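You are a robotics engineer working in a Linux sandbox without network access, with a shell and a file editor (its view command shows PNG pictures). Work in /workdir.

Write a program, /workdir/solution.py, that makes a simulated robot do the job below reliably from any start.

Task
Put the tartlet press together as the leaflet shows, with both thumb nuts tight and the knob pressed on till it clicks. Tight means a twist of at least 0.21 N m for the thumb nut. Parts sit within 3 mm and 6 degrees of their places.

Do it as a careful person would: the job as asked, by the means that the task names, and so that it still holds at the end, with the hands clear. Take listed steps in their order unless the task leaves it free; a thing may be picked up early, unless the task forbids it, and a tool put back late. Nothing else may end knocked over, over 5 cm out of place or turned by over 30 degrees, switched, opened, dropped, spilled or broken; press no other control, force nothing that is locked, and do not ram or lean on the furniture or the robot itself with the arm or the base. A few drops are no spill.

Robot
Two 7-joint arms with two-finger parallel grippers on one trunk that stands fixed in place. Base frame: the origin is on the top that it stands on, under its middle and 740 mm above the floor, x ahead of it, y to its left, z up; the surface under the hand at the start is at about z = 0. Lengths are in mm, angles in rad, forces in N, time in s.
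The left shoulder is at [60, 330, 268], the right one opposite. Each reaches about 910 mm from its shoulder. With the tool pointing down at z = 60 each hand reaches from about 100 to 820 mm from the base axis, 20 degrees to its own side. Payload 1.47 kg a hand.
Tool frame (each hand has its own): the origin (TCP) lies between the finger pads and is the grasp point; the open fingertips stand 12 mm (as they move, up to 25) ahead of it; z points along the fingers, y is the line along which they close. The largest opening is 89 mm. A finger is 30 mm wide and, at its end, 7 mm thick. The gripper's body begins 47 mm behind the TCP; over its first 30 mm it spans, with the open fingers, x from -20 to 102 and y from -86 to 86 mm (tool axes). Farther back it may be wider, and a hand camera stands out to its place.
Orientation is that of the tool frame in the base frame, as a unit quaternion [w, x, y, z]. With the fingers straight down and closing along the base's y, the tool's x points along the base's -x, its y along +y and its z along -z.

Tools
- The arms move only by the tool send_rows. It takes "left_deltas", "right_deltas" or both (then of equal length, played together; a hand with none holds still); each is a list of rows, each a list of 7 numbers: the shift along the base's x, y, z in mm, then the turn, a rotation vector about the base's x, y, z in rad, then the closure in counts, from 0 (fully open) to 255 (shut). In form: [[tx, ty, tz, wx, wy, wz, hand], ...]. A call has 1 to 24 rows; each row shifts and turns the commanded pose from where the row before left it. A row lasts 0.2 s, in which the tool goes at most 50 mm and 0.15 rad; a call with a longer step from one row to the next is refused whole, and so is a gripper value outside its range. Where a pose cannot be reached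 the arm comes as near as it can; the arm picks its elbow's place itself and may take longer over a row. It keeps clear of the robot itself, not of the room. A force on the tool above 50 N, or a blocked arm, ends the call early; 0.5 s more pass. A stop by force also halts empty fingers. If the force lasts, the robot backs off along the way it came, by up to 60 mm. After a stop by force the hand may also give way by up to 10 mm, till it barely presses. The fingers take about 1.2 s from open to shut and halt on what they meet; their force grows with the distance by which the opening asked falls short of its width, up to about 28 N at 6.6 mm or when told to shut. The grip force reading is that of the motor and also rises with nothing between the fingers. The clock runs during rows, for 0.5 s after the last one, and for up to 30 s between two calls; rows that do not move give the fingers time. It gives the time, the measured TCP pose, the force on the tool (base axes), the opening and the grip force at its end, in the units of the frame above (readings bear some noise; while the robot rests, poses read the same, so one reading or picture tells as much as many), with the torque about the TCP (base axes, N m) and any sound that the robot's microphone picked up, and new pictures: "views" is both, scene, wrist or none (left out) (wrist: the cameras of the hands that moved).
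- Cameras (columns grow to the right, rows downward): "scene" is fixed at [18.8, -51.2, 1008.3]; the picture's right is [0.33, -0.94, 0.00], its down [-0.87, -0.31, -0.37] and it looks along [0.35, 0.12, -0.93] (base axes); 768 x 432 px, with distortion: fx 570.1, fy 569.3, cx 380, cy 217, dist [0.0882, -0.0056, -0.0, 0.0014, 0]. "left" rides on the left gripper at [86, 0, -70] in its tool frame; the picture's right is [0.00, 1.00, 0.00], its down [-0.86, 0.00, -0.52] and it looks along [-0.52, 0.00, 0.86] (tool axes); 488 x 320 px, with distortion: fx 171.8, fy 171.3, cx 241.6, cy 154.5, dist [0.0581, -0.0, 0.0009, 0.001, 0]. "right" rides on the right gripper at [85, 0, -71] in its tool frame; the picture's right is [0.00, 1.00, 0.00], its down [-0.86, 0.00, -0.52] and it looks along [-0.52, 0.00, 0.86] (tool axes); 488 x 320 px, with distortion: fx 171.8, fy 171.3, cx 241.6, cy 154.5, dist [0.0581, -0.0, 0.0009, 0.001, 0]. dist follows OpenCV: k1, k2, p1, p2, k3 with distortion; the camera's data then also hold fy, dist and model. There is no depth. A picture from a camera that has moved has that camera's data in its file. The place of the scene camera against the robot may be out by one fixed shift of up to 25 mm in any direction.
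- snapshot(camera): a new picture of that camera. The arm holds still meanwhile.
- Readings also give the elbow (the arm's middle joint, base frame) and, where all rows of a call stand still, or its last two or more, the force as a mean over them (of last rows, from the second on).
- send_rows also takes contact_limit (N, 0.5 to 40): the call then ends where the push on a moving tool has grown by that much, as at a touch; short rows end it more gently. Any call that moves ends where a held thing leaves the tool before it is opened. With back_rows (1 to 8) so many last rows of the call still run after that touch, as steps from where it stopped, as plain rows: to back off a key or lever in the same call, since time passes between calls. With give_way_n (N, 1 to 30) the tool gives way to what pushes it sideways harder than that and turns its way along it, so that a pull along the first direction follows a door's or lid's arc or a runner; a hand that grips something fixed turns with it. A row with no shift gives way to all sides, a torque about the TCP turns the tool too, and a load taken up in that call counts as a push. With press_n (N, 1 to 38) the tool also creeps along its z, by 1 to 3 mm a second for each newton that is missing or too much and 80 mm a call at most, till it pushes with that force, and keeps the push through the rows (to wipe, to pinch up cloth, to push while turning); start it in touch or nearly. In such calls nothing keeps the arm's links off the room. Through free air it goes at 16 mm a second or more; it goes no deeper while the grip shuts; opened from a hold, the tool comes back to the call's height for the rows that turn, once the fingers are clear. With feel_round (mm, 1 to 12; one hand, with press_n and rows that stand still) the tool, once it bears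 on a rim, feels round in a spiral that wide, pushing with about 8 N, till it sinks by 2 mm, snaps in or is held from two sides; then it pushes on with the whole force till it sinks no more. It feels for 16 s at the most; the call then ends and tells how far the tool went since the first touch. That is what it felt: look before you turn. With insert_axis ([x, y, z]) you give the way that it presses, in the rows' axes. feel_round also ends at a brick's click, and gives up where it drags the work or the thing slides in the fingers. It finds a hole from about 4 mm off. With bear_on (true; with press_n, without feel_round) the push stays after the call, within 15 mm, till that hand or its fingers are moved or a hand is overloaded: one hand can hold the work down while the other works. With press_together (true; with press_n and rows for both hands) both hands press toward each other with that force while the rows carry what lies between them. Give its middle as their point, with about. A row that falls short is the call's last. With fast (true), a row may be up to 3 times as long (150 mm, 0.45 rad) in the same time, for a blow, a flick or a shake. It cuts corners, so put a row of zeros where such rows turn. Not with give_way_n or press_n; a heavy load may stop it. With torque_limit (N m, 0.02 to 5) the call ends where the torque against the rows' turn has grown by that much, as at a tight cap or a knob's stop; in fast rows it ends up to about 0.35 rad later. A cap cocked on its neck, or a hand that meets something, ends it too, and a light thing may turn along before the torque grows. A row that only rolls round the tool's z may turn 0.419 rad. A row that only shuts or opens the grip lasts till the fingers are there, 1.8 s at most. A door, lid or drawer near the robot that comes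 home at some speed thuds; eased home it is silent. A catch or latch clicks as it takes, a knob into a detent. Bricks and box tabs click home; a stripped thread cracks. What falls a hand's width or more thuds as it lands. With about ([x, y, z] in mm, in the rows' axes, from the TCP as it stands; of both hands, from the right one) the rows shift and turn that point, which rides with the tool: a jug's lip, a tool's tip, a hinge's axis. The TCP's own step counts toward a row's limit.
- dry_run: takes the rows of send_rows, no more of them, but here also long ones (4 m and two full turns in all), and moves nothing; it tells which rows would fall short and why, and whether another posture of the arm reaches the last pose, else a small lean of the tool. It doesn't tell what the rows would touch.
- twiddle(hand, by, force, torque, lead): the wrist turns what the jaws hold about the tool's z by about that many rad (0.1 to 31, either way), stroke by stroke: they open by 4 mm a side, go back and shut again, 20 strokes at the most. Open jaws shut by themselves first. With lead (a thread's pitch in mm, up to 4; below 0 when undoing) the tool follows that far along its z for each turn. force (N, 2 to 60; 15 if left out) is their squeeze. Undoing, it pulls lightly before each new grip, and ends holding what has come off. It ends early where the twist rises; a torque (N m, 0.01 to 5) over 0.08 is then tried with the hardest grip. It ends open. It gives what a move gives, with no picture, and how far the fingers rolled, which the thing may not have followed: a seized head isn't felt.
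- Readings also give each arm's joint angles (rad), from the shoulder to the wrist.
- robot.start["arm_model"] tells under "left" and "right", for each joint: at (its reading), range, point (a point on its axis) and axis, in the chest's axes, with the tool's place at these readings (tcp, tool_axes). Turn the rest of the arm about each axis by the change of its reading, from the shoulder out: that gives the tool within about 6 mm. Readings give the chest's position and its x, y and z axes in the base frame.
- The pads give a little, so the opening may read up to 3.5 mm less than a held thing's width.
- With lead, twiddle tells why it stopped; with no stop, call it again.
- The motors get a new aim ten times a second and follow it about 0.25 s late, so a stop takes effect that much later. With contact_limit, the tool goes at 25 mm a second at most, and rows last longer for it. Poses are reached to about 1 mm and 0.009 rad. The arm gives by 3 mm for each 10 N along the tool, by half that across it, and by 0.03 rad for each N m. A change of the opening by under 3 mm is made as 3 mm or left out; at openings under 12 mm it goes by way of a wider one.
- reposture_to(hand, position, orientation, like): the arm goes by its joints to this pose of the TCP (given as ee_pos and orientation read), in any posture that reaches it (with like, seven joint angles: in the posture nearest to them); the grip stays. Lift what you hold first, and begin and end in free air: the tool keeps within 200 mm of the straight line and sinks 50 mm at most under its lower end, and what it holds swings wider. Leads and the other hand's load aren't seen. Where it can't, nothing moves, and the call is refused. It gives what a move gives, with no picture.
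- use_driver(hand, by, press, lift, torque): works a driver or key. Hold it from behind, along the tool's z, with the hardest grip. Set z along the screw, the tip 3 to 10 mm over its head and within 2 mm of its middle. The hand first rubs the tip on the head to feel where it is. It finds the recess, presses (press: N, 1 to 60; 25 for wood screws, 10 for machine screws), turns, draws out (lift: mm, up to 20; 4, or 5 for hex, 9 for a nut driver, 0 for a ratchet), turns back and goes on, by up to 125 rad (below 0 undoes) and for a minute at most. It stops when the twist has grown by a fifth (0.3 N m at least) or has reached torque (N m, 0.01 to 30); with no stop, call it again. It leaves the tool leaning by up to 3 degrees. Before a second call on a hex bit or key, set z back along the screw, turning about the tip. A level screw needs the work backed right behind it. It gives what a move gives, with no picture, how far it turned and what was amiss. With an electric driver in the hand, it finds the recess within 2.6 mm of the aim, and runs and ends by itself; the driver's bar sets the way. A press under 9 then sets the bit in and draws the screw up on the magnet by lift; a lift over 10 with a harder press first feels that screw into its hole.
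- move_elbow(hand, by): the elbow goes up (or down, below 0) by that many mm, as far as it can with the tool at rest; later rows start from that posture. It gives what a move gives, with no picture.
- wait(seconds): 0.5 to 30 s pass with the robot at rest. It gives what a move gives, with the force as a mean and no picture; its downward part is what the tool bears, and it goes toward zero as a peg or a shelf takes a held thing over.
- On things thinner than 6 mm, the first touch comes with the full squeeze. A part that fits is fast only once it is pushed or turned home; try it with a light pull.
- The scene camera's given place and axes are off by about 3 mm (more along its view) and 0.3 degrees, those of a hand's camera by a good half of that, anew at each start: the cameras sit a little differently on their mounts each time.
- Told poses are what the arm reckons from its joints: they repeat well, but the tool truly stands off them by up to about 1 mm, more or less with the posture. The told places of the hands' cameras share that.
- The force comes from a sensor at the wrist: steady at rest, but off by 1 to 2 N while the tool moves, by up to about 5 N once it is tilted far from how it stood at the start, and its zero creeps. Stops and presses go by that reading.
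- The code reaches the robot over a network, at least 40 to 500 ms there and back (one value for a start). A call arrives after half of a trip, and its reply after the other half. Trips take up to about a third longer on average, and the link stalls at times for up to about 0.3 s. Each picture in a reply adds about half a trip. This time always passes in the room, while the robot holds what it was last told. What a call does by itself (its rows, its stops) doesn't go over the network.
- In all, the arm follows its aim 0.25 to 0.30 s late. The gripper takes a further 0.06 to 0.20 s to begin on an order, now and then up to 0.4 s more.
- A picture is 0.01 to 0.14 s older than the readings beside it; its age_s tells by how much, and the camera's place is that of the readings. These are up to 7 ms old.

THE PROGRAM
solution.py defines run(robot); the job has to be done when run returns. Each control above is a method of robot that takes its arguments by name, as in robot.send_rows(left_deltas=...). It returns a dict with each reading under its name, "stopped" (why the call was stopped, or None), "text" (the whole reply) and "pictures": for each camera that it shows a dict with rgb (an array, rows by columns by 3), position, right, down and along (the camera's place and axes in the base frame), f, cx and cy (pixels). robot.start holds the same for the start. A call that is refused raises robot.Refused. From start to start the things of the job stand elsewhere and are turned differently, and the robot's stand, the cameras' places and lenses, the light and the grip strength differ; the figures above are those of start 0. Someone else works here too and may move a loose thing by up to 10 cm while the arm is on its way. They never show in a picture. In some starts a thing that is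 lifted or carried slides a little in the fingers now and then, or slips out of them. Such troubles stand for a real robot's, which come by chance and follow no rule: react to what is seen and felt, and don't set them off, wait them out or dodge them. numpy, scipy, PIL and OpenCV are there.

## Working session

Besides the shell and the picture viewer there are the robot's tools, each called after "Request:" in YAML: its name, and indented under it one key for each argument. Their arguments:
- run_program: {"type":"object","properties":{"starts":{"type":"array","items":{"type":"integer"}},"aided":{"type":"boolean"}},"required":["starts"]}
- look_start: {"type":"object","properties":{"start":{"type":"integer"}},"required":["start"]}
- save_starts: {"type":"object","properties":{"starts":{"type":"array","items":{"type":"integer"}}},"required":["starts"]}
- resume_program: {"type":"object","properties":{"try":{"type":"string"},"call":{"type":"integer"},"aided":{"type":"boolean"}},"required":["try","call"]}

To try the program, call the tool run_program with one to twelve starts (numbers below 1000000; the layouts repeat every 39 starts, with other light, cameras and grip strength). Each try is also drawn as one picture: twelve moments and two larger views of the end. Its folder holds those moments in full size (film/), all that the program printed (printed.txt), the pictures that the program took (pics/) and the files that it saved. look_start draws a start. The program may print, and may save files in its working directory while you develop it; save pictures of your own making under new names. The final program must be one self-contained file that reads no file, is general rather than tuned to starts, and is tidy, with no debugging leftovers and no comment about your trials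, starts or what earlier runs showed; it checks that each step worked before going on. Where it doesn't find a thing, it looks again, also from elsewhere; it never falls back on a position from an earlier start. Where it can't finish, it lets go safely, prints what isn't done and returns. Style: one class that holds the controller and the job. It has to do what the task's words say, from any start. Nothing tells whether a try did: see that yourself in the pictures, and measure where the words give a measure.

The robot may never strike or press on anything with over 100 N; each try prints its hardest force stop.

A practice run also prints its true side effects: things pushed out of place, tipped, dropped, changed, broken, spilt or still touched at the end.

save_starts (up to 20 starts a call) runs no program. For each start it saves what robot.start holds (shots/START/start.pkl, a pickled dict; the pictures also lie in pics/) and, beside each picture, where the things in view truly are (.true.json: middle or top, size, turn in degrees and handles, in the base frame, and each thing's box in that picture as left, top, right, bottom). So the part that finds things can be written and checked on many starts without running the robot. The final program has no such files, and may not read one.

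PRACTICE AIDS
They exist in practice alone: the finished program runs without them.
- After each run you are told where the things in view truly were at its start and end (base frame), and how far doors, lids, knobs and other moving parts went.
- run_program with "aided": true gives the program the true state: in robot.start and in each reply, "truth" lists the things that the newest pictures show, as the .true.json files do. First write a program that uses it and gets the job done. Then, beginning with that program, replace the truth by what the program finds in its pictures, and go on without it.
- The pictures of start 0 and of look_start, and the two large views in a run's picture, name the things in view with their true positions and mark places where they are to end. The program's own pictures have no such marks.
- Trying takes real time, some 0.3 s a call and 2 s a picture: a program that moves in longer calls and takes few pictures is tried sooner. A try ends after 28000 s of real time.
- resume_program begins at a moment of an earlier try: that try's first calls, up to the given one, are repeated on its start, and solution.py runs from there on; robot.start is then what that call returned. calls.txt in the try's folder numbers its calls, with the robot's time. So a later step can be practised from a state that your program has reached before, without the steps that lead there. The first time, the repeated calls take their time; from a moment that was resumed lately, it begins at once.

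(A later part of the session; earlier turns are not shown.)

```bash
cd /workdir; sed -n 285,530p dev/job.py
```

```text
            return None
        self.hand = hand = plans[0].hand
        self.way = UP
        tops, q = np.array([plan.top for plan in plans]), self.reading('joint angles')
        gap = arm_clearance(hand, tops, self.tool_balls(hand), self.obstacles(hand))
        cost = np.array([plan.cost for plan in plans]) + norm((tops - q) * JOINT_SWEEP, axis=1) / 700 + 10 * (gap < 0)
        cost += [3 * sum(norm(plan.p - old.p) < 8 and norm(plan.R - old.R) < 0.7 for old in self.tried) for plan in plans]
        roundabout, failures = np.zeros(len(plans), bool), 0
        while failures < 5:
            best = (cost + 2.5 * roundabout).argmin()
            alike = np.abs(tops - tops[best]).max(1)
            if not roundabout[best] and not self.route(hand, tops[best], tries=0):
                roundabout |= alike < 0.4
            elif self.travel(hand, tops[best]) and self.can_descend(plans[best]):
                self.way = plans[best].way
                self.tried += [plans[best]] * bool(plans[best].rise)
                return plans[best]
            else:
                cost[alike < 0.6] += 20
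                failures += 1
        return None

    def can_descend(self, plan):
        rows = [[*map(float, -plan.rise / 4 * plan.way), 0, 0, 0, self.closure[self.hand]]] * 4
        return not plan.rise or 'fall short' not in self.robot.dry_run(**{f'{self.hand}_deltas': rows})['text']

    def by_cost(self, choices):
        """The hands' sets of approaches that aren't empty, the best first; a change of hands costs a little."""
        return sorted(filter(None, choices), key=lambda plans: min(plan.cost for plan in plans) + 1.2 * (plans[0].hand != self.hand))

    # Looking

    def look(self, hand=None, picture=None):
        """The view from a hand's camera. Its open fingers, which are in the picture, tell where it sits on the hand."""
        hand = hand or self.hand
        p, R = self.pose(hand)
        view = view_of(picture or self.robot.snapshot(camera=hand)['pictures'][hand], p + R @ CAMERA, self.woods[hand])
        self.woods[hand].append(view.wood)
        if self.reading('gripper_width', hand) > OPEN - 0.5:
            fingers = align([view], thing_at('fingers', p, R), np.c_[R.T * 8, np.zeros((3, 3))])[0]
            self.mounts[hand].append(CAMERA + R.T @ (p - fingers.p))
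        view.eye = p + R @ np.median(self.mounts[hand] or [CAMERA], 0)
        arms = [arm_balls(arm, self.reading('joint angles', arm), hand_balls(self.reading('gripper_width', arm))) for arm in SIDE]
        view.robot = TRUNK + [solid(c, (r, r, r), rounded=3) for centres, radii, _ in arms for c, r in zip(centres, radii)
                              if norm(c - view.eye) > r + 22]
        if self.held:
            self.follow_held(view)
            view.robot += solids_of(self.in_hand())
        self.votes += wood_votes(view)
        patches = ndimage.label(self.votes > 0)[0]
        self.bare = patches == 1 + np.bincount(patches.ravel(), minlength=2)[1:].argmax()
        return view

    def follow_held(self, view):
        """Notes how the part in the fingers has slid or tipped."""
        (p, R), part, view.blockers = self.pose(), self.in_hand(), view.robot
        tip = 0.1 * R[:, 1]
        motions = [(*R[:, 0] * 3, 0, 0, 0), (*R[:, 2] * 11, 0, 0, 0), (*np.cross(tip, part.p - p - 18 * R[:, 2]), *tip)]
        seen, strength = align([view], part, motions, 0.06)
        if strength > 0.45 and has_moved(seen, part, 2.2):
            self.held = gripped(seen, p, R)

    def look_round(self, place, height, distances, lean=0.4):
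        """Views from look-outs over the table, on all sides of a place, with the camera turned toward it."""
        first = self.random.uniform(0, 2 * np.pi)
        for k, distance in enumerate(distances):
            away = first + 2.4 * k
            p = np.r_[place[:2], height] + rot_z(away)[:, 0] * distance
            R = pointing_down(away + np.pi + np.linspace(-1.2, 1.2, 7), lean)
            if (norm(TABLE[self.bare][:, :2] - p[:2], axis=1).min(initial=np.inf) > 110
                    or hidden(TRUNK, p + R[3] @ CAMERA, place * (1, 1, 0) + 8 * (CORNERS + UP)).any()):
                continue
            choices = (approaches(hand, np.tile(p, (7, 1)), R, OPEN, self.obstacles(hand, other_parked=True), 0, 0)
                       for hand in ([self.hand] if self.held else SIDE))
            choices = self.by_cost([plan for plan in plans if plan.cost < 1] for plans in choices)
            if choices and self.go_to_start_of(choices[0]):
                if not self.held:
                    self.grip(OPEN)
                yield self.look()

    def look_everywhere(self, place, height, count):
        """Views that are each aimed at a patch of the table which those before haven't shown well, the nearest first."""
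        need = np.ones(TABLE.shape[:2])
        for _ in range(count):
            solids = TRUNK + self.scenery()
            wanted = need * (ndimage.distance_transform_edt(~self.bare) * CELL < 60) * (gaps(solids, TABLE + 10 * UP, 10) > 0)
            worth = np.sqrt(np.abs(wanted * ndimage.uniform_filter(wanted, 3))) / (150 + norm(TABLE - place * (1, 1, 0), axis=-1))
            aim = TABLE.reshape(-1, 3)[worth.argmax()]
            need[norm(TABLE - aim, axis=-1) < 40] *= 0.5
            view = next(self.look_round(aim, height, 130 * np.sqrt(np.arange(0.5, 8))), None)
            if view:
                need[shown_well(view, view.robot + self.scenery())] *= 0.15
                yield view

    def finds(self, view, name, floor, tilts=(0,)):
        """All that looks like a thing in a view, lying on a floor at one of the tilts."""
        kind, view.blockers, solids = kind_of(name), view.robot + self.scenery(name), view.robot + self.scenery(name, 'rack')
        if floor == PLATE_TOP:
            masked = covered(view, [s for s in solids if s.centre[2] > floor + 4]) | ~covered(view, [plate_of(self.things['base'])])
        else:
            masked = covered(view, solids)
        low, high = LIGHTNESS.get(kind, (-9, 9))
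        found = (placed([view], self.whole(thing), 14) for thing in guesses(view, kind, floor, tilts, masked))
        return [find for find in found if find.shown > 0.75 and find.sureness > SURE + 0.05
                and (low < find.light < high or (kind == 'tin' and not is_upright(find.thing)))]

    def note(self, name, thing, view):
        """Keeps a thing's pose; the press keeps its ends."""
        flipped = name == 'base' and name in self.things and thing.R[:, 0] @ self.things[name].R[:, 0] < 0
        self.things[name] = thing_at(thing.kind, thing.p, thing.R @ HALF_TURN if flipped else thing.R)
        self.things[name].seen_from = norm(thing.p - view.eye)

    def locate(self, name, view, least_shown):
        """Looks for a thing where it was and then for one standing elsewhere; gives False if it is gone from the view."""
        known, view.blockers = self.things.get(name), view.robot + self.scenery(name)
        if known:
            distance = norm(known.p - view.eye)
            if distance > 650 or edges_in(view, self.whole(known))[3] < least_shown:
                return True
            find = placed([view], self.whole(known), 10)
            if find.match > SURE:
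                if distance < max(known.seen_from, 350):
                    self.note(name, find.thing, view)
                return True
            if not is_upright(known):
                return False
        finds = self.finds(view, name, known.p[2] if known else RACK_TOP * (name in SLEEVES))
        if finds:
            self.note(name, max(finds, key=lambda find: find.sureness).thing, view)
        return bool(finds)

    def take_stock(self, view, but=None):
        """Corrects the places of the loose things that a view shows, and looks in it for those not yet found."""
        for name in SOUGHT:
            if name != but and name not in self.fitted:
                self.locate(name, view, 0.75)
        pair = [self.things[name] for name in SLEEVES if name in self.things and abs(self.things[name].p[2] - RACK_TOP) < 1]
        if len(pair) == 2:
            way = pair[0].p - pair[1].p
            if abs(norm(way) - 80) < 10:
                self.things['rack'] = thing_at('rack', pair[1].p * (1, 1, 0) + way / 2, rot_z(heading(way)))
            elif 'rack' not in self.things:
                for name in SLEEVES:
                    del self.things[name]

    def take_in(self, *views):
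        """Looks for the leaflet and the parts in new views; tells whether all are found by now."""
        self.overviews = self.overviews[-11:] + list(views)
        self.sheet = find_sheet(self.overviews) or self.sheet
        self.unseen = [solid((0, 0, 0), (2000, 2000, 140 if self.sheet else 280), below=True)]
        for view in views:
            self.take_stock(view)
        return self.sheet and all(name in self.things for name in (*SOUGHT, 'rack'))

    def look_from_start(self):
        views = [self.look(hand, self.robot.start['pictures'][hand]) for hand in SIDE]
        for hand in SIDE:
            self.hand = hand
            self.rise(340)
            views.append(self.look())
        self.take_in(*views)

    def survey(self):
        """Looks about, with the hands kept high, till the leaflet and all the parts are found."""
        for hand in SIDE:
            if self.park(hand):
                self.look(hand)
        centre = self.things['base'].p if 'base' in self.things else MIDDLE
        for view in chain(self.look_round(centre, 360, (100, 170, 220)), self.look_everywhere(centre, 340, 30)):
            if self.take_in(view) and len(self.overviews) > 5:
                break
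        missing = [name for name in SOUGHT if name not in self.things]
        if missing:
            raise RuntimeError(f'not found: {", ".join(missing)}')
        self.unseen = []

    def sweep_for(self, name):
        """Views in which to seek a lost thing, each with the floors that it may lie on: the table first, then the press."""
        place = self.lost[name]
        for view in chain(self.look_round(place, 300, [85]), self.look_everywhere(place, 300, 30)):
            yield view, {0, RACK_TOP * (name in SLEEVES)}
        for view in self.look_round(self.things['base'].p, 280, range(60, 240, 30)) if name != 'base' else ():
            yield view, {PLATE_TOP}

    def search(self, name):
        """Finds a thing that is lost, and makes out from three more sides how it lies."""
        place, tilts = self.lost[name], RESTS[kind_of(name)]
        over_press = name != 'base' and norm((place - self.on_press(name).p)[:2]) < 50
        for view, floors in self.sweep_for(name):
            if over_press and self.is_home(name, view):
                del self.lost[name]
                return self.fitted.append(name)
            finds = [find for floor in floors for find in self.finds(view, name, floor, tilts)]
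            if finds:
                break
        else:
            self.troubles += 6
            raise RuntimeError(f'the {name} was not found')
        views = [view]
        self.note(name, max(finds, key=lambda find: find.sureness).thing, view)
        for view in self.look_round(self.things[name].p, 280 if self.held or name == 'base' else 170, range(200, 60, -12), 0.65):
            more = [find for floor in floors for find in self.finds(view, name, floor, tilts)]
            views, finds = views + [view] * bool(more), finds + more
            if len(views) == 4:
                break
        views = views[-3:]
        best = max((placed(views, find.thing, 14) for find in finds), key=lambda find: find.evidence)
        if name != 'base' and len(views) > 1:
            propped = placed(views, placed(views, best.thing, 10, propped=True).thing, 4, propped=True)
            if floor_of(propped.thing) > -2.5 and propped.evidence > (1 + 0.3 / (1 + self.troubles)) * best.evidence:
                best = propped
        if best.sureness < SURE:
            raise RuntimeError(f'the {name} could not be made out')
        self.note(name, best.thing, views[-1])
        self.trusted = name if name != 'base' and norm(best.thing.p - place) < 15 else None
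        del self.lost[name]

    def is_home(self, name, view):
        view.blockers = view.robot + self.scenery(name)
        find = placed([view], self.on_press(name), 3)
        return find.shown > 0.6 and find.sureness > (0.55 if name == 'punch' else 0.3)  # the empty tin is a little like its head

    def check(self, name, view, planned):
        """Makes sure that a thing is still about where it was planned for."""
        if not self.locate(name, view, 0.1) and name != self.trusted:
            self.lost[name] = planned.p
            raise RuntimeError(f'the {name} is not where it was')
        if has_moved(self.things[name], planned, 12):
            raise RuntimeError(f'the {name} has moved')

    # Choosing grasps

    def grasp_plans(self, hand, name, part, leans=(0,), least=70, slant=0, askew=False):
        """Approaches for taking a part; one that has fallen over is best taken so that the hand can stand it up."""
        along = part.R[:, 0 if part.kind == 'bridge' else 2]
        yaws = YAWS if is_spun(part) or askew else heading(along) + np.array([0, np.pi])
        p, R = grasp_poses(part, *(a.ravel() for a in np.meshgrid(yaws, leans)))
        solids, plans = self.obstacles(hand, name, other_parked=True), []
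        for aside, up in [(0, 0)] if is_spun(part) else product(ASIDES.get(part.kind, [0]), (0, 3)):
            for plan in approaches(hand, p + aside * along + up * UP, R, opening_for(part.kind), solids, least, 190, slant):
                lean = lean_for(gripped(part, plan.p, plan.R))
                plan.cost += 15 * abs(lean - np.clip(lean, *LEANS)) + 2 * abs(plan.R[2, 0]) + abs(aside) / 6 + up
                plans.append(plan)
        return plans

    def fit_plans(self, hand, name, held):
```

```bash
cd /workdir; cat dev/head.py dev/kin.py dev/geo.py
```

```text
"""Puts the tartlet press together, with the hand cameras for eyes and the wrist force for touch."""
from itertools import chain, product
from types import SimpleNamespace

import cv2
import numpy as np
from numpy.linalg import norm
from scipy import ndimage
from scipy.optimize import least_squares
from scipy.spatial.distance import cdist
from scipy.spatial.transform import Rotation

SIDE = {'left': -1.0, 'right': 1.0}
SHOULDER = {'left': np.array([60.0, 330.0, 268.0]), 'right': np.array([60.0, -330.0, 268.0])}
LINK_STEP = np.array([(0, 0, 0), (0, 0, 0), (0, 0, 0), (52.5, 0, 293), (-77.5, 0, 342.5), (0, 0, 0), (-76, 0, 97)])
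TOOL_LENGTH = 149.8
JOINT_LOW = np.array([-3.054, -2.024, -3.054, 0.4, -3.054, -1.658, -3.054])  # the elbow is straight at 0.4
JOINT_HIGH = np.array([3.054, 2.059, 3.054, 3.159, 3.054, 3.106, 3.054])
TAME_LOW = np.array([-2.9, -1.0, -2.9, 0.55, -2.9, -1.45, -2.9])  # detours keep the elbow high and the wrist unfolded
TAME_HIGH = np.array([2.9, 1.0, 2.9, 2.9, 2.9, 2.2, 2.9])
JOINT_SWEEP = np.array([600, 600, 400, 450, 250, 300, 100])  # about how many mm a radian of each joint moves the hand
HALF_TURN = np.diag([-1.0, -1.0, 1.0])


def rot_z(a):
    c, s, o = np.cos(a), np.sin(a), np.zeros_like(a, float)
    return np.stack([c, -s, o, s, c, o, o, o, o + 1], -1).reshape(np.shape(a) + (3, 3))


def rot_y(a):
    c, s, o = np.cos(a), np.sin(a), np.zeros_like(a, float)
    return np.stack([c, o, s, o, o + 1, o, -s, o, c], -1).reshape(np.shape(a) + (3, 3))


def rot_x(a):
    return Rotation.from_rotvec((a, 0, 0)).as_matrix()


def transposed(R):
    return np.swapaxes(R, -1, -2)


def apply(R, v):
    return (R @ np.asarray(v, float)[..., None])[..., 0]


def heading(v):
    return np.arctan2(v[1], v[0])


def wrap(a, period=2 * np.pi):
    return (a + period / 2) % period - period / 2


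def pointing_down(yaw, lean=0.0):
    """Tool axes with the fingers down and the camera on the side `yaw`; `lean` tips the fingers toward it."""
    return rot_z(yaw) @ np.diag([1.0, -1.0, -1.0]) @ rot_y(lean)


def link_frames(hand, q):
    """Origins and axes of the seven links and of the tool, for joint angles of shape (..., 7)."""
    q = np.asarray(q, float)
    origin = np.broadcast_to(SHOULDER[hand], q.shape[:-1] + (3,))
    axes, frames = np.eye(3), []
    for i in range(7):
        origin = origin + apply(axes, LINK_STEP[i])
        axes = axes @ (rot_y(q[..., i]) if i % 2 else rot_z(SIDE[hand] * q[..., i]))
        frames.append((origin, axes))
    return frames + [(origin + TOOL_LENGTH * axes[..., 2], axes @ HALF_TURN)]


def postures(hand, p, R, last):
    """All joint angles that put the tool at (p, R) with the last joint at `last`, and the index of their pose."""
    side = SIDE[hand]
    R6 = R @ HALF_TURN @ rot_z(-side * last)
    d = p - apply(R6, LINK_STEP[6] + [0, 0, TOOL_LENGTH]) - SHOULDER[hand]
    upper, fore = LINK_STEP[3], LINK_STEP[4]
    with np.errstate(invalid='ignore'):
        bend = np.arccos(((d * d).sum(-1) - upper @ upper - fore @ fore) / (2 * norm(upper) * norm(fore)))
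        q4 = bend + np.arctan2(upper[0], upper[2]) - np.arctan2(fore[0], fore[2])
        d4, d6 = apply(rot_y(-q4), upper) + fore, apply(transposed(R6), d)
        spread = np.arccos(d4[:, 2] / np.hypot(d6[:, 0], d6[:, 2]))
    found = []
    for sign in (1, -1):
        q6 = wrap(sign * spread - np.arctan2(d6[:, 0], d6[:, 2]))
        d5 = apply(rot_y(q6), d6)
        q5 = np.arctan2(d4[:, 1], d4[:, 0]) - np.arctan2(d5[:, 1], d5[:, 0])
        R3 = R6 @ rot_y(-q6) @ rot_z(-q5) @ rot_y(-q4)
        q1, q3 = np.arctan2(R3[:, 1, 2], R3[:, 0, 2]), np.arctan2(R3[:, 2, 1], -R3[:, 2, 0])
        q2 = np.arccos(np.clip(R3[:, 2, 2], -1, 1))
        for flip in (0, 1):
            found.append(np.stack([wrap(side * q1 + flip * np.pi), q2 * (1 - 2 * flip), wrap(side * q3 + flip * np.pi),
                                   q4, wrap(side * q5), q6, last], -1))
    q, index = np.concatenate(found), np.tile(np.arange(len(last)), 4)
    inside = joint_room(q) > 0
    return q[inside], index[inside]


def joint_room(q):
    return np.minimum(q - JOINT_LOW, JOINT_HIGH - q).min(-1)


def follow(hand, q, p, R, steps=6):
    """The joint angles on a straight tool path to (p, R), moved as little as can be, as the arm does it."""
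    p0, R0 = link_frames(hand, q)[7]
    turn = Rotation.from_matrix(R @ transposed(R0)).as_rotvec()
    path = []
    for k in np.linspace(0, 1, steps + 1)[1:]:
        aim_p, aim_R = p0 + k * (p - p0), Rotation.from_rotvec(k * turn).as_matrix() @ R0
        for _ in range(2):
            frames = link_frames(hand, q)
            tool_p, tool_R = frames[7]
            axis = np.stack([f[1][..., 1] if i % 2 else SIDE[hand] * f[1][..., 2] for i, f in enumerate(frames[:7])], -2)
            arm = tool_p[..., None, :] - np.stack([f[0] for f in frames[:7]], -2)
            J = np.concatenate([np.cross(axis, arm) / 300, axis], -1)
            miss = np.concatenate([(aim_p - tool_p) / 300, Rotation.from_matrix(aim_R @ transposed(tool_R)).as_rotvec()], -1)
            q = q + apply(J, np.linalg.solve(transposed(J) @ J + 1e-4 * np.eye(6), miss[..., None])[..., 0])
        path.append(q)
    return np.stack(path, -2)


# Shapes of the robot and of the things (mm)

UP = np.array([0.0, 0.0, 1.0])
OTHER = {'left': 'right', 'right': 'left'}
ARM_BALLS = np.array([  # link, x, y, z, radius, for the right arm
    (0, 0, 0, 0, 50), (0, 0, 45, 0, 50), (1, 0, 85, 0, 50), (1, 0, 85, 55, 48), (1, 0, 60, 105, 48), (1, 0, 0, 120, 48),
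    (1, 0, 0, 175, 48), (2, 0, 0, 230, 48), (2, 20, 0, 275, 48), (2, 52, -10, 293, 46), (3, 0, -55, 0, 46),
    (3, 0, -92, 0, 42), (3, -38, -92, 35, 42), (3, -70, -85, 70, 42), (3, -77, -40, 75, 44), (3, -77, 0, 85, 44),
    (3, -77, 0, 135, 44), (4, 0, 0, -155, 44), (4, 0, -30, -115, 36), (4, 0, -60, -85, 28), (4, 0, -65, -45, 28),
    (4, 0, -50, 0, 38), (5, 0, 0, 0, 40), (5, -40, 0, 0, 44), (5, -76, 0, -10, 40), (5, -76, 0, 35, 39),
    (5, -76, 0, 75, 39)])
PALM_BALLS = np.array([  # x, y, z, radius in the tool frame
    (0, 0, -67, 25), (0, 30, -67, 25), (0, -30, -67, 25), (0, 14, -100, 39), (0, -14, -100, 39), (0, 0, -135, 42),
    (-38, 0, -98, 27), (93, 0, -80, 25), (72, 0, -98, 15), (52, 0, -110, 15)])
FINGER_BALLS = np.array([  # the same from the inner edge of a fingertip
    (-10, 4, -5, 5.5), (0, 4, -5, 5.5), (10, 4, -5, 5.5), (-9, 6, -17, 7), (9, 6, -17, 7), (-8, 6, -30, 8),
    (8, 6, -30, 8), (0, 10, -46, 17), (0, 26, -58, 13), (0, 35, -72, 14)])
POST_X, POST_TOP, PLATE_TOP = 62.0, 133.0, 21.0
SHEET_WIDTH, SHEET_LENGTH, SHEET_LEAN = 420.0, 306.0, np.radians(30)
YAWS = np.arange(24) * np.pi / 12
CORNERS = np.indices((2, 2, 2)).reshape(3, -1).T * 2 - 1
CIRCLE = np.c_[np.cos(np.arange(32) * np.pi / 16), np.sin(np.arange(32) * np.pi / 16)]


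def turned(*outline, x=0.0):
    """A round piece; its outline, in (radius, z) pairs, runs up the outside and down the inside."""
    return SimpleNamespace(at=np.array([x, 0.0]), plan=CIRCLE, outline=np.array(outline, float))


def tube(inner, outer, height):
    return turned((inner, 0), (outer, 0), (outer, height), (inner, height), (inner, 0))


def block(a, b, low, high, at=(0, 0)):
    """A square piece with the half length a and the half width b."""
    return SimpleNamespace(at=np.array(at, float), plan=np.array([(a, b), (-a, b), (-a, -b), (a, -b)]),
                           outline=np.array([(0, low), (1, low), (1, high), (0, high)], float))


SHAPES = dict(
    base=[block(89.5, 57.3, 0, 18), turned((31, PLATE_TOP), (31, 27), (30, 27), (30, PLATE_TOP)),
          *(turned((5, PLATE_TOP), (5, 114), (4, 115), (4, 131), (3, POST_TOP), (0, POST_TOP), x=x) for x in (-POST_X, POST_X))],
    rack=[block(75, 30, 0, 12)],
    die=[turned((0, 0), (29, 0), (29, 24), (24, 24), (17, 12), (0, 12))],
    tin=[turned((0, 0), (17.5, 0), (26.6, 22), (16.5, 1), (0, 1))],
    punch=[turned((0, 0), (15.3, 0), (24.3, 19), (24.3, 28), (0, 28)), turned((5, 28), (5, 104), (4, 105), (4, 115), (3, 116.5), (0, 116.5))],
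    sleeve=[tube(6, 9.7, 80)],
    bridge=[block(79, 17, 0, 16), *(turned((r + 1, 16), (r, 16), (r, 0), (r + 1, 0), x=x)
                                    for x, r in ((-POST_X, 5.8), (0, 9.5), (POST_X, 5.8)))],
    nut=[tube(5, 14.2, 14)],
    bush=[turned((5.8, 0), (9, 0), (9, 12), (15, 12), (15, 24), (5.8, 24), (5.8, 0))],
    ring=[tube(5.5, 12, 10.5)],
    knob=[turned((4, 3), (4, 0), (11, 0), (11, 9), (17, 13.5), (20.4, 18), (21.3, 22), (20.4, 26), (17, 30.3), (10.6, 34), (0, 35.5))],
    sheet=[block(SHEET_WIDTH / 2, 0.5, 0, SHEET_LENGTH)],
    fingers=[block(15, 3.5, -21, 10.4, (0.4, y)) for y in (-47.9, 47.9)])


def solid(centre, half, axes=np.eye(3), rounded=0, pad=0.0, below=False):
    """A box or, with two or three of its axes rounded, a cylinder or a ball.

    The arms keep `pad` away from it; one that lies `below` the shoulders counts only from the elbow on."""
    return SimpleNamespace(centre=np.asarray(centre, float), half=np.asarray(half, float), axes=axes, rounded=rounded,
                           pad=pad, below=below)


def pillar(x, y, radius, low, high, pad=0.0, below=False):
    return solid((x, y, (low + high) / 2), (radius, radius, (high - low) / 2), rounded=2, pad=pad, below=below)


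BODY_MARGIN = 25.0  # the arms' controller keeps this far from the robot's own body
TRUNK = [pillar(0, 0, 50, 0, 45, 6), pillar(0, 0, 40, 45, 97), solid((0, 0, 106), (72, 27, 9)), pillar(-80, 0, 37, 95, 110),
         pillar(-80, 0, 20, 110, 128), solid((-78, 0, 415), (20, 20, 310), rot_y(-0.254), 2, 10), pillar(-135, 0, 100, 690, 910, BODY_MARGIN)]
TRUNK += [pillar(x, y, 64, 0, 14, BODY_MARGIN) for x, y, _ in SHOULDER.values()]
TRUNK += [solid((x - 62, y, 40), (28, 35, 30), pad=BODY_MARGIN) for x, y, _ in SHOULDER.values()]
TRUNK += [pillar(x, y, 50, 0, z, BODY_MARGIN, below=True) for x, y, z in SHOULDER.values()]


def solids_of(thing, slim=False):
    """Boxes and cylinders that hold a thing or, if slim, lie just within it."""
    found = []
    for piece in thing.pieces:
        for a, b in zip(piece.outline, piece.outline[1:]):
            cuts = np.linspace(a, b, 2 + int(abs(b[0] - a[0]) / 3) * slim) if b[1] > a[1] else []
            for (r0, z0), (r1, z1) in zip(cuts, cuts[1:]):
                half = np.r_[(min if slim else max)(r0, r1) * piece.plan.max(0), (z1 - z0) / 2] - 0.4 * slim
                found.append(solid(thing.p + thing.R @ (*piece.at, (z0 + z1) / 2), half, thing.R, 2 * (piece.plan is CIRCLE)))
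    return found


def balls_of(thing):
    """Balls that cover a thing."""
    balls = []
    for s in solids_of(thing):
        long = 2 if s.rounded else 0
        girth = s.half[0] if s.rounded else norm(s.half[1:])
        count = int(np.ceil(s.half[long] / max(girth, 8) * 1.5))
        step = s.half[long] / count
        balls += [(*(s.centre + s.axes[:, long] * (2 * k + 1 - count) * step), np.hypot(girth, step)) for k in range(count)]
    return np.array(balls)


def fingertip(opening):
    """How far the fingertips stand ahead of the TCP."""
    return np.interp(opening, (0, 18.8, 32.8, 46.8, 60.8, 74.8, 88.8), (24.4, 25.1, 24.7, 23.3, 20.7, 17.0, 12.1))


def hand_balls(opening):
    finger = FINGER_BALLS + (0, opening / 2, fingertip(opening), 0)
    return np.vstack([PALM_BALLS, finger, finger * (1, -1, 1, 1)])


def arm_balls(hand, q, tool_balls):
    """Centres (..., n, 3), radii and link numbers of the balls of an arm and of those that ride on its tool."""
    frames = link_frames(hand, q)
    links = np.r_[ARM_BALLS[:, 0], np.full(len(tool_balls), 7)]
    balls = np.vstack([ARM_BALLS[:, 1:] * (1, SIDE[hand], 1, 1), tool_balls])
    centres = [frames[k][0][..., None, :] + balls[links == k, :3] @ transposed(frames[k][1]) for k in np.unique(links)]
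    return np.concatenate(centres, -2), balls[:, 3], links


def gaps(solids, centres, radii, far=80.0):
    """The gap between each ball and the solid nearest to it, up to `far`."""
    points, radii = centres.reshape(-1, 3), np.broadcast_to(radii, centres.shape[:-1]).ravel()
    gap, lengths = np.full(len(points), far), (points * points).sum(-1)
    for s in solids:
        near = np.flatnonzero(lengths - 2 * points @ s.centre + s.centre @ s.centre < (norm(s.half) + s.pad + far + 50) ** 2)
        q = np.abs((points[near] - s.centre) @ s.axes)
        q[:, :s.rounded] = norm(q[:, :s.rounded], axis=1, keepdims=True)
        q = (q - s.half)[:, max(s.rounded - 1, 0):]
        distance = norm(np.maximum(q, 0), axis=1) + np.minimum(q.max(1), 0)
        gap[near] = np.minimum(gap[near], distance - s.pad - radii[near])
    return gap.reshape(centres.shape[:-1])


def arm_clearance(hand, q, tool_balls, solids):
    """The least gap between an arm and the solids, the table or itself; links are given more room than the hand."""
    centres, radii, links = arm_balls(hand, q, tool_balls)
    gap, outer = gaps([s for s in solids if not s.below], centres, radii), links >= 3
    gap[..., outer] = np.minimum(gap[..., outer], gaps([s for s in solids if s.below], centres[..., outer, :], radii[outer]))
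    gap = np.minimum(gap, np.where(radii > 20, centres[..., 2] - radii, np.inf)) - np.where(links < 7, 10, 0)
    a, b = np.nonzero((links[:, None] + 3 <= links) & (radii > 12))
    own = norm(centres[..., a, :] - centres[..., b, :], axis=-1) - radii[a] - radii[b] - BODY_MARGIN * (links[a] == 0)
    return np.minimum(gap.min(-1), 2 * own.min(-1))


def plate_of(base):
    """The plate of the press, to the top of its rounded edge."""
    return solid(base.p + UP * PLATE_TOP / 2, (*base.pieces[0].plan.max(0), PLATE_TOP / 2), base.R)


def leaflet_behind(sheet):
    """The leaflet as a slab behind its sheet."""
    half = np.array([SHEET_WIDTH / 2, 80, SHEET_LENGTH / 2])
    return solid(sheet.p + sheet.R @ (half * (0, 1, 1)), half, sheet.R, pad=8)


def slab_beyond(distance, axes, height, below=False):
    """A solid that begins at a distance from the robot, along the first of the axes."""
    return solid(axes[:, 0] * (distance + 300), (300, 2000, height), axes, below=below)


def thing_at(kind, p, R=np.eye(3), pieces=None):
    return SimpleNamespace(kind=kind, p=np.array(p, float), R=np.array(R, float), pieces=pieces or SHAPES.get(kind), seen_from=np.inf)


def joined(base, parts):
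    """A base and the parts that stand upright on it, as one thing."""
    places = [(part, base.R.T @ (part.p - base.p)) for part in parts]
    return thing_at(base.kind, base.p, base.R, base.pieces + [
        SimpleNamespace(at=piece.at + p[:2], plan=piece.plan, outline=piece.outline + (0, p[2])) for part, p in places for piece in part.pieces])


def middle_of(thing):
    """The middle of a thing's first piece."""
    return thing.p + thing.R[:, 2] * thing.pieces[0].outline[:, 1].max() / 2


def is_upright(thing):
    return thing.R[2, 2] > 0.97


def is_spun(thing):
    """Whether a thing looks the same however it is turned about the vertical."""
    return thing.pieces[0].plan is CIRCLE and abs(thing.R[2, 2]) > 0.97


def floor_of(thing):
    """The height of the lowest point of a round or level thing."""
    return thing.p[2] + min((piece.outline @ (-norm(thing.R[2, :2]), thing.R[2, 2])).min() for piece in thing.pieces)


def resting(thing, floor):
    return thing_at(thing.kind, thing.p + UP * (floor - floor_of(thing)), thing.R)
```

```bash
cd /workdir; cat dev/plan.py dev/see.py dev/find.py
```

```text
# Planning

def clearances(p, R, opening, solids, shift):
    """The least gap between the solids and a hand that goes by its shift from each of the poses (p, R)."""
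    balls, line = hand_balls(opening), np.linspace(p, p + shift, 12, axis=1)
    return gaps(solids, line[:, :, None] + (balls[:, :3] @ transposed(R))[:, None], balls[:, 3]).min((1, 2))


def approaches(hand, p, R, opening, solids, least, most, slant=0):
    """Postures from which the hand can go straight down to one of the poses (p, R), over `least` to `most` mm.

    With a slant, a hand that leans also comes forward as it goes down."""
    balls, ways = hand_balls(opening), UP - R[:, :, 2] * (slant, slant, 0)
    rises = np.r_[np.linspace(0, least, int(least // 45) + 2), np.arange(least + 40, most + 20, 40)]
    needed = int(least // 45) + 2
    room = clearances(p, R, opening, solids, least * ways)
    pose = np.repeat(np.flatnonzero(room > 0.5), 24)
    q, index = postures(hand, p[pose], R[pose], np.resize(np.linspace(-2.76, 2.76, 24), len(pose)))
    pose = pose[index]
    gap = arm_clearance(hand, q, PALM_BALLS, solids)
    keep = (gap > 0) & (joint_room(q) > 0.12)
    q, pose, gap = q[keep], pose[keep], gap[keep]
    top, rise, slack, going = q.copy(), np.zeros(len(q)), joint_room(q), np.arange(len(q))
    for k, height in enumerate(rises[1:], 1):
        if not len(going):
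            break
        aim = (p + height * ways)[pose[going]]
        step = follow(hand, top[going], aim, R[pose[going]], 1)[:, 0]
        free = arm_clearance(hand, step, PALM_BALLS if k < needed else balls, solids)
        good = ((free > (0 if k < needed else np.minimum(gap[going], 15))) & (joint_room(step) > 0.12)
                & (np.abs(step - top[going]).max(-1) < 0.45) & (norm(link_frames(hand, step)[7][0] - aim, axis=-1) < 1.5))
        going = going[good]
        top[going], rise[going] = step[good], height
        gap[going], slack[going] = np.minimum(gap[going], free[good]), np.minimum(slack[going], joint_room(step[good]))
    elbow = link_frames(hand, q)[3][0][:, 2]
    cost = 8 / (room[pose] + 2) + 25 / (gap + 6) + 0.25 / slack + (most - rise) / 150 - elbow / 250 + 0.3 / q[:, 3]
    cost += 0.1 * np.abs(q[:, [2, 4]]).sum(1) + (q[:, 5] < 0.2)
    return [SimpleNamespace(hand=hand, p=p[pose[i]], R=R[pose[i]], way=ways[pose[i]], q=q[i], top=top[i], rise=rise[i], cost=cost[i])
            for i in np.flatnonzero(rise >= least)]


def free_turn(hand, q, pivot, opening, solids, way):
    """How far each posture can swing its hand about an upright axis through `pivot`; `way` is -1 for clockwise."""
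    q, angle, going = q.copy(), np.zeros(len(q)), np.arange(len(q))
    (p, R), balls = link_frames(hand, q)[7], hand_balls(opening) - (0, 0, 4, 0)
    for turn in np.arange(0.2, 5.7, 0.2):
        if len(going):
            swing = rot_z(way * turn)
            q[going] = follow(hand, q[going], pivot + (p[going] - pivot) @ swing.T, swing @ R[going], 1)[:, 0]
            going = going[(arm_clearance(hand, q[going], balls, solids) > 3) & (joint_room(q[going]) > 0.25)]
            angle[going] = turn
    return angle


def route(hand, start, goal, balls, solids, random, tries=700, headroom=np.inf):
    """Postures that lead from start to goal by straight joint moves, or None. Grows a tree from each end.

    The tool keeps off the table, and goes no more than `headroom` above the higher end."""
    ends = np.array([start, goal])
    allowed = np.minimum(arm_clearance(hand, ends, balls, solids), 20) - 2
    heights = link_frames(hand, ends)[7][0][:, 2]
    low, high = min(heights.min() - 25, 160), heights.max() + headroom

    def advance(a, b):
        """The farthest posture on the way from a to b that can be got to, and whether it is b."""
        q = np.linspace(a, b, int(norm((b - a) * JOINT_SWEEP) / 16) + 3)[1:]
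        need = np.minimum((allowed + 25 * norm(q[:, None] - ends, axis=-1)).min(-1), 20)
        height = link_frames(hand, q)[7][0][:, 2]
        blocked = np.flatnonzero((arm_clearance(hand, q, balls, solids) < need) | (height < low) | (height > high))
        return (b, True) if not len(blocked) else (q[blocked[0] - 3] if blocked[0] > 2 else None, False)

    def grow(tree, aim):
        path = min(tree, key=lambda path: norm((path[-1] - aim) * JOINT_SWEEP))
        q, there = advance(path[-1], aim)
        if q is None:
            return None, False
        tree.append(path + [q])
        return tree[-1], there

    if advance(start, goal)[1]:
        return [goal]
    trees, tame = ([[start]], [[goal]]), (np.minimum(ends.min(0), TAME_LOW), np.maximum(ends.max(0), TAME_HIGH))
    for k in range(tries):
        aim = start + random.uniform() * (goal - start) + random.normal(0, min(0.25 + k / 100, 1.3), 7)
        first = grow(trees[k % 2], np.clip(aim, *tame))[0]
        second, met = grow(trees[1 - k % 2], first[-1]) if first else (None, False)
        if met:
            path = (first + second[-2::-1])[::1 - 2 * (k % 2)]
            break
    else:
        return None
    for _ in range(4):
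        dense, path = [path[0]] + [q for a, b in zip(path, path[1:]) for q in np.linspace(a, b, 5)[1:]], [path[-1]]
        while len(dense) > 1:
            keep = next((i for i, q in enumerate(dense[:-2]) if advance(path[-1], q)[1]), len(dense) - 2)
            path.append(dense[keep])
            dense = dense[:keep + 1]
    return path[1:]


# Pictures

HUES = dict(  # logarithms of red over green and of blue over green, less those of the table
    wood=(0, 0), grey=(-0.165, 0.27), red=(0.6, 0.23), pink=(0.27, 0.48), yellow=(0.07, -0.55), blue=(-0.48, 0.68), green=(-0.62, -0.07))
PAINTS = dict(base='red', die='blue', ring='pink', nut='yellow', bush='green')  # all else is grey
LIGHTNESS = dict(knob=(-9, -0.68), tin=(-0.85, -0.18), punch=(-0.15, 9))  # of their darker parts, in the same way
WOOD = np.array([0.19, -0.32, -0.43])  # the table against the hand's white shell
SHELL_ROW = 276  # from here down a hand's camera shows that shell


def view_of(picture, eye, woods):
    """A hand camera's picture made ready for use; `woods` are the hues that the table had in its earlier ones.

    The view's edges are the products of its gradients, at twice its size."""
    rgb = picture['rgb'].astype(np.float32)
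    soft = cv2.GaussianBlur(rgb, (0, 0), 0.7)
    colour = np.log(soft + 6) @ np.float32([(1, 0, 0), (-1, -1, 1), (0, 1, 0)])
    wood = np.median(colour[-20:, 200:290], (0, 1)) + WOOD
    wood[:2] = np.median(woods or [wood[:2]], 0)
    rgb, soft, colour = rgb[:SHELL_ROW], soft[:SHELL_ROW], colour[:SHELL_ROW]
    for _ in range(2):
        wood = np.median(np.vstack([colour[norm(colour[..., :2] - wood[:2], axis=-1) < 0.14], np.tile(wood, (1500, 1))]), 0)
    colour -= wood
    nearest = norm(colour[..., None, :2] - np.float32(list(HUES.values())), axis=-1).argmin(-1)
    opposed = cv2.resize(soft, None, fx=2, fy=2, interpolation=cv2.INTER_CUBIC) @ np.float32([(0.3, 1.5, 0), (0.4, -1.5, -1.5), (0.3, 0, 1.5)])
    light = cv2.resize(cv2.GaussianBlur(rgb.max(-1), (0, 0), 8) + 30, None, fx=2, fy=2)[..., None]
    across, down = (cv2.Sobel(opposed, -1, *order, scale=0.25) / light for order in ((1, 0), (0, 1)))
    matrix = np.array([(picture['f'], 0, picture['cx']), (0, picture['fy'], picture['cy']), (0, 0, 1)])
    axes, dist = np.array([picture['right'], picture['down'], picture['along']], float), np.array(picture['dist'], float)
    pixels = np.float32(np.indices(nearest.shape)[::-1]).reshape(2, -1).T
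    rays = np.c_[cv2.undistortPoints(pixels[:, None], matrix, dist)[:, 0], np.ones(len(pixels))] @ axes
    return SimpleNamespace(eye=eye, axes=axes, matrix=matrix, dist=dist, rays=np.float32(rays / norm(rays, axis=1)[:, None]).reshape(rgb.shape),
                           hues={name: nearest == k for k, name in enumerate(HUES)}, light=colour[..., 2], glare=soft[..., 1] > 235, wood=wood[:2], blockers=[],
                           edges=np.stack([(a * b).sum(-1) for a, b in ((across, across), (across, down), (down, down))], -1))


def project(view, points):
    """Pixels of points; those behind the camera come out far off the picture."""
    x, y, z = np.moveaxis((points - view.eye) @ view.axes.T, -1, 0)
    z = np.maximum(z, 0.2 * np.hypot(x, y) + 1e-6)
    x, y, (k1, k2, p1, p2, _) = x / z, y / z, view.dist
    r = x * x + y * y
    grown = 1 + r * k1 + np.minimum(r, 4) ** 2 * k2
    bent = np.stack([x * grown + 2 * p1 * x * y + p2 * (r + 2 * x * x), y * grown + 2 * p2 * x * y + p1 * (r + 2 * y * y)], -1)
    return bent * np.diag(view.matrix)[:2] + view.matrix[:2, 2]


def sample(image, pixels):
    """The image at pixels of shape (rows, columns, 2); zero off its edge."""
    return cv2.remap(image, np.float32(pixels), None, cv2.INTER_LINEAR)


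def hidden(solids, eye, points):
    """Whether one of the solids lies between the eye and each point."""
    lines, blocked = points.reshape(-1, 3) - eye, np.zeros(points.shape[:-1], bool)
    lengths = (lines * lines).sum(1)
    for s in solids:
        middle, k = s.centre - eye, s.rounded
        along = np.maximum(lines @ middle, 0)
        near = np.flatnonzero(middle @ middle - along * along / lengths < s.half @ s.half)
        start, way = -middle @ s.axes, lines[near] @ s.axes + 1e-9
        mid, reach = -start / way, s.half / np.abs(way)
        if k:
            square = (way[:, :k] ** 2).sum(1, keepdims=True)
            mid[:, :k] = -(way[:, :k] @ start[:k])[:, None] / square
            reach[:, :k] = np.sqrt(np.maximum(mid[:, :1] ** 2 - (start[:k] @ start[:k] - s.half[0] ** 2) / square, 0))
        blocked.flat[near] |= np.maximum((mid - reach).max(1), 0) < np.minimum((mid + reach).min(1), 1)
    return blocked


def edges_of(thing, eye, spacing):
    """Short stretches (n, 2, 3) of the creases and outlines of a thing that face the eye."""
    eye, stretches = (eye - thing.p) @ thing.R, []
    for piece in thing.pieces:
        radius, height = piece.outline.T[:, :, None, None]
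        here = np.concatenate([radius * piece.plan + piece.at, height + 0 * piece.plan[:, :1]], -1)
        beside, slope = np.roll(here, -1, 1), np.diff(piece.outline, axis=0)
        normal = np.cross((beside - here)[:-1] + (beside - here)[1:], here[1:] - here[:-1])
        front = (normal * (eye - here[:-1])).sum(-1) > 0
        sharp = np.abs(wrap(np.diff(np.arctan2(slope[:, 1], slope[:, 0]))))[:, None] > 1
        rim = (front[:-1] != front[1:]) | (front[1:] & sharp)
        side = (front != np.roll(front, 1, 1)) | (front & (slope[:, 1:] > 0) & (piece.plan is not CIRCLE))
        for a, b in (*zip(here[1:-1][rim], beside[1:-1][rim]), *zip(here[:-1][side], here[1:][side])):
            cuts = a + np.linspace(0, 1, int(norm(b - a) / spacing) + 2)[:, None] * (b - a)
            stretches.append(np.stack([cuts[:-1], cuts[1:]], 1))
    return thing.p + np.concatenate(stretches) @ thing.R.T


def edges_in(view, thing):
    """The edge points of a thing that show in a view, their normals and lengths there, and the share of them all that they are."""
    ends = edges_of(thing, view.eye, norm(thing.p - view.eye) / 50)
    ends = ends[~hidden(solids_of(thing, slim=True), view.eye, ends.mean(1))]
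    points, pixels = ends.mean(1), project(view, ends)
    way = pixels[:, 1] - pixels[:, 0]
    length = norm(way, axis=1)
    shown = ((pixels > 2) & (pixels < np.array(view.light.shape[::-1]) - 3)).all((1, 2)) & (length > 1e-3)
    shown[shown] = ~hidden(view.blockers, view.eye, points[shown] + 0.004 * (view.eye - points[shown]))
    return points[shown], way[shown, ::-1] * (1, -1) / length[shown, None], length[shown], shown.mean()


def displaced(thing, motion):
    return thing_at(thing.kind, thing.p + motion[:3], Rotation.from_rotvec(motion[3:]).as_matrix() @ thing.R, thing.pieces)


def align(views, thing, motions, stiffness=0.02):
    """Moves a thing till its edges lie on those of the views; gives it and how strong its edges are there (0 to 1).

    Each of the motions, a shift and a turn, is the most that it may be moved that way."""
    motions, spent, span = np.array(motions, float), 0, np.ones(len(motions))
    for _ in range(3):
        seen = [(view, *edges_in(view, thing)[:3]) for view in views]
        seen = [(view, project(view, points), points, normal, length) for view, points, normal, length in seen if len(points) > 5]
        if not seen:
            return thing, 0.0
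        flows = [np.array([project(view, points + 0.05 * (m[:3] + np.cross(m[3:], points - thing.p))) - pixels for m in motions]) * 20
                 for view, pixels, points, _, _ in seen]
        counts = np.clip(np.max([norm(flow, axis=2).mean(1) for flow in flows], 0) * span, 4, (40, 22, 9, 4, 3)[len(motions) - 1])
        trials = np.stack(np.meshgrid(*(np.linspace(-s, s, 2 * int(c) + 1) for s, c in zip(span, counts))), -1).reshape(-1, len(span))
        score = 0
        for (view, pixels, _, normal, length), flow in zip(seen, flows):
            products = sample(view.edges, np.tensordot(np.float32(2 * trials), np.float32(flow), 1) + np.float32(2 * pixels + 0.5))
            weights = np.float32(np.c_[normal[:, 0] ** 2, 2 * normal.prod(1), normal[:, 1] ** 2])
            strength = np.sqrt(np.abs(np.einsum('knc,nc->kn', products, weights)))
            score = score + (strength / (strength + 0.06)) @ length
        score /= sum(length.sum() for *_, length in seen)
        best = np.argmax(score - stiffness * ((spent + trials) ** 2).sum(1))
        thing, spent, span = displaced(thing, trials[best] @ motions), spent + trials[best], 1.3 * span / counts
    return thing, score[best]


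# Finding things

RESTS = dict(die=(0, 180, 90), tin=(0, 180, 67), punch=(0, 94, 102), sleeve=(0, 90), nut=(0, 90), bush=(0, 180, 63, 90),
             ring=(0, 90), knob=(0, 180, 65), bridge=(0,), base=(0,))  # the tilts, in degrees, at which a thing can lie
CELL = 12.0
TABLE = np.stack(np.meshgrid(np.arange(-700, 1100, CELL), np.arange(-1100, 1100, CELL), 0.0, indexing='ij'), -1)[:, :, 0]


def paint_of(view, kind):
    """The pixels that have a kind's colour, in plain light, in a glare or in the shade."""
    paint = view.hues[PAINTS.get(kind, 'grey')]
    return paint | {'base': view.hues['pink'], 'nut': view.glare, 'knob': view.light < -1.2}.get(kind, paint)


def covered(view, solids):
    """The pixels that show one of the solids, or nearly."""
    coarse = hidden(solids, view.eye, view.eye + 2000 * view.rays[::2, ::2])
    return ndimage.binary_dilation(coarse).repeat(2, 0).repeat(2, 1)


def silhouette(view, thing):
    """A box of the picture round a thing, and the pixels in it that show the thing and that show its paint."""
    solids = solids_of(thing, slim=True)
    pixels = project(view, np.concatenate([s.centre + (CORNERS * s.half) @ s.axes.T for s in solids]))[:, ::-1]
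    low, high = np.clip([pixels.min(0) - 8, pixels.max(0) + 9], 0, view.light.shape).astype(int)
    box = np.s_[low[0]:high[0], low[1]:high[1]]
    points = view.eye + 2000 * view.rays[box]
    count = len(solids_of(thing_at(thing.kind, thing.p, thing.R, thing.pieces[:1]), slim=True))
    first, others = hidden(solids[:count], view.eye, points), hidden(solids[count:], view.eye, points)
    if thing.kind in ('sleeve', 'tin') and is_spun(thing):  # but for its top, standing steel mirrors the table
        outline = thing.pieces[0].outline
        radius, height = max(outline, key=lambda point: (point[1] * np.sign(thing.R[2, 2]), point[0])) - (0.4, 0)
        return box, first, hidden([solid(thing.p + height * thing.R[:, 2], (radius, radius, 0.2), thing.R, 2)], view.eye, points)
    return box, first | others, first & ~others if is_upright(thing) else first | others


def likeness(view, thing):
    """The share of a thing that has its paint, the share round it that isn't wood, and how light its darker parts are."""
    box, whole, painted = silhouette(view, thing)
    rays, distance = view.rays[box], norm(middle_of(thing) - view.eye)
    painted[painted] = ~hidden(view.blockers, view.eye, view.eye + rays[painted] * (distance - 10))
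    if painted.sum() < 6:
        return 0.0, 0.0, 0.0
    whole = ndimage.binary_dilation(whole, iterations=max(2, round(550 / distance)))
    rim = ndimage.binary_dilation(whole, iterations=3) & ~whole
    rim[rim] = ~hidden(view.blockers, view.eye, view.eye + rays[rim] * 2000)
    stray = (rim & ~view.hues['wood'][box]).sum() / (rim.sum() + 5)
    most = 0.6 if thing.kind == 'tin' and not is_spun(thing) else 1  # the rest of a tin on its side mirrors the table
    return min(paint_of(view, thing.kind)[box][painted].mean() / most, 1), stray, np.percentile(view.light[box][painted], 25)


def placed(views, thing, reach, propped=False):
    """A thing shifted on its floor by up to `reach` to where the views show it, with notes on how well they do.

    One that may be propped on another is also raised and tipped. Its match lies between 0 and 1. Its sureness is less
    where it doesn't stand out from the table, and its evidence grows with the length of the edges that it accounts for."""
    if propped:
        shifts, turns = reach * np.eye(3), 0.3 * (thing.R.T[1:] if thing.kind == 'bridge' else thing.R.T[:2])
    else:
        shifts, turns = reach * np.eye(3)[:2], [] if is_spun(thing) else [UP * min(reach / 50, 0.25)]
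    motions = [(*shift, 0, 0, 0) for shift in shifts] + [(*np.cross(turn, thing.p - middle_of(thing)), *turn) for turn in turns]
    thing, strength = align(views, thing, motions)
    (paint, stray, light), edges = np.mean([likeness(view, thing) for view in views], 0), [edges_in(view, thing) for view in views]
    length = sum(lengths.sum() for _, _, lengths, _ in edges)
    return SimpleNamespace(thing=thing, match=strength * paint, sureness=strength * (paint - stray), light=light,
                           shown=min(share for *_, share in edges), evidence=max(strength - 0.35, 0) * (paint - stray) * length ** 0.6)


def guesses(view, kind, floor, tilts, masked):
    """For each patch of a kind's paint, the poses at rest on a floor whose silhouettes are most like the patch."""
    paint = np.uint8(paint_of(view, kind) & ~masked)
    if kind == 'base':
        paint = cv2.morphologyEx(paint & view.hues['red'], cv2.MORPH_CLOSE, np.ones((35, 35))) & ~masked
    _, patches, sizes, centres = cv2.connectedComponentsWithStats(paint, connectivity=4)
    for k in 1 + np.flatnonzero(sizes[1:, 4] >= 10):
        ray, area = view.rays[round(centres[k, 1]), round(centres[k, 0])], sizes[k, 4]
        if view.eye[2] > -800 * ray[2] or ray[2] > -0.35:
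            continue
        for tilt in tilts:
            trials = []
            for yaw in YAWS if tilt else YAWS[:12]:
                thing = resting(thing_at(kind, (0, 0, 0), rot_z(yaw) @ rot_x(np.radians(tilt))), floor)
                centre = thing.p + 80 * UP if (kind, tilt) == ('sleeve', 0) else middle_of(thing)
                drop = centre[2] - view.eye[2]
                thing.p += view.eye + ray / ray[2] * drop - centre
                box, _, painted = silhouette(view, thing)
                painted &= ~masked[box]
                if painted.any() and 0.3 < area / painted.sum() < 2.8:
                    way = view.rays[box][painted].mean(0)
                    thing.p += (ray / ray[2] - way / way[2]) * drop
                    box, _, painted = silhouette(view, thing)
                    common = (patches[box][painted] == k).sum()
                    trials.append((common / (area + (painted & ~masked[box]).sum() - common), thing))
                if is_spun(thing) or not trials:
                    break
            yield from (thing for share, thing in sorted(trials, key=lambda trial: -trial[0])[:4 if tilt else 1] if share > 0.35)


def ground_in(view, image, height=0.0):
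    """An image of the view laid out over the table, at a height; zero where the view is too slant."""
    points = TABLE + height * UP
    steep = view.eye[2] - height > 0.33 * norm(points - view.eye, axis=-1)
    return sample(np.float32(image), project(view, points)) * steep


def wood_votes(view):
    """For each cell of the table: above zero if a view shows it bare, below if it shows something else there."""
    wood = ndimage.binary_opening(ground_in(view, view.hues['wood']) > 0.9, np.ones((4, 4)))
    return np.where(wood, 1, -0.8 * (ground_in(view, ~view.hues['wood'] & ~covered(view, view.robot)) > 0.9))


def shown_well(view, solids):
    """The cells of the table on which a view would show a small part whole and large enough."""
    free = ndimage.binary_erosion(~covered(view, solids), iterations=4)
    return (ground_in(view, free) > 0.9) & (norm(TABLE - view.eye, axis=-1) < 620)


def find_sheet(views):
    """The leaflet's sheet, as printed paper that leans back from the wood in front of it; None if the views show none."""
    heights, evidence, counts = np.array([0, 15, 60, 110, 160]), 0, 0
    for view in views:
        ink = (view.hues['red'] | view.hues['pink']) & (cv2.blur(np.float32(view.hues['grey']), (25, 25)) > 0.4)
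        paper = 0.25 + np.minimum(cv2.GaussianBlur(np.float32(ink), (0, 0), 14) * 25, 0.75)
        free = ~covered(view, view.robot)
        printed = np.where(cv2.medianBlur(np.uint8(view.hues['wood']), 9), -1, paper) * free
        evidence = evidence + np.array([ground_in(view, printed, z) for z in heights])
        counts = counts + np.array([ground_in(view, free, z) for z in heights])
        view.blockers = view.robot
    layers = np.pad(evidence / np.maximum(counts, 1), ((0, 0), (25, 25), (25, 25)))
    marks = [(0, x, -22, -1 / 25) for x in np.linspace(-195, 195, 9)]  # layer, place and weight
    for layer, y in enumerate(heights[1:] * np.tan(SHEET_LEAN), 1):
        marks += [(layer, x, y, 1 / 75) for x in np.linspace(-195, 195, 9)] + [(layer, x, y, -1 / 50) for x in (-228, 228)]
    marks, (rows, columns), best, sheet = np.array(marks), TABLE.shape[:2], 0.58, None
    for yaw in np.arange(0, 2 * np.pi, 0.05):
        offsets = 25 + np.round(marks[:, 1:3] @ rot_z(yaw)[:2, :2].T / CELL).astype(int)
        score = sum(weight * layers[int(layer), i:i + rows, j:j + columns] for (layer, _, _, weight), (i, j) in zip(marks, offsets))
        if score.max() > best:
            best, sheet = score.max(), thing_at('sheet', TABLE.reshape(-1, 3)[score.argmax()], rot_z(yaw) @ rot_x(-SHEET_LEAN))
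    if sheet:
        sheet, strength = align(views, sheet, [(25, 0, 0, 0, 0, 0), (0, 25, 0, 0, 0, 0), (0, 0, 0, 0, 0, 0.1)])
        if strength > 0.56:
            return sheet
    return None
```

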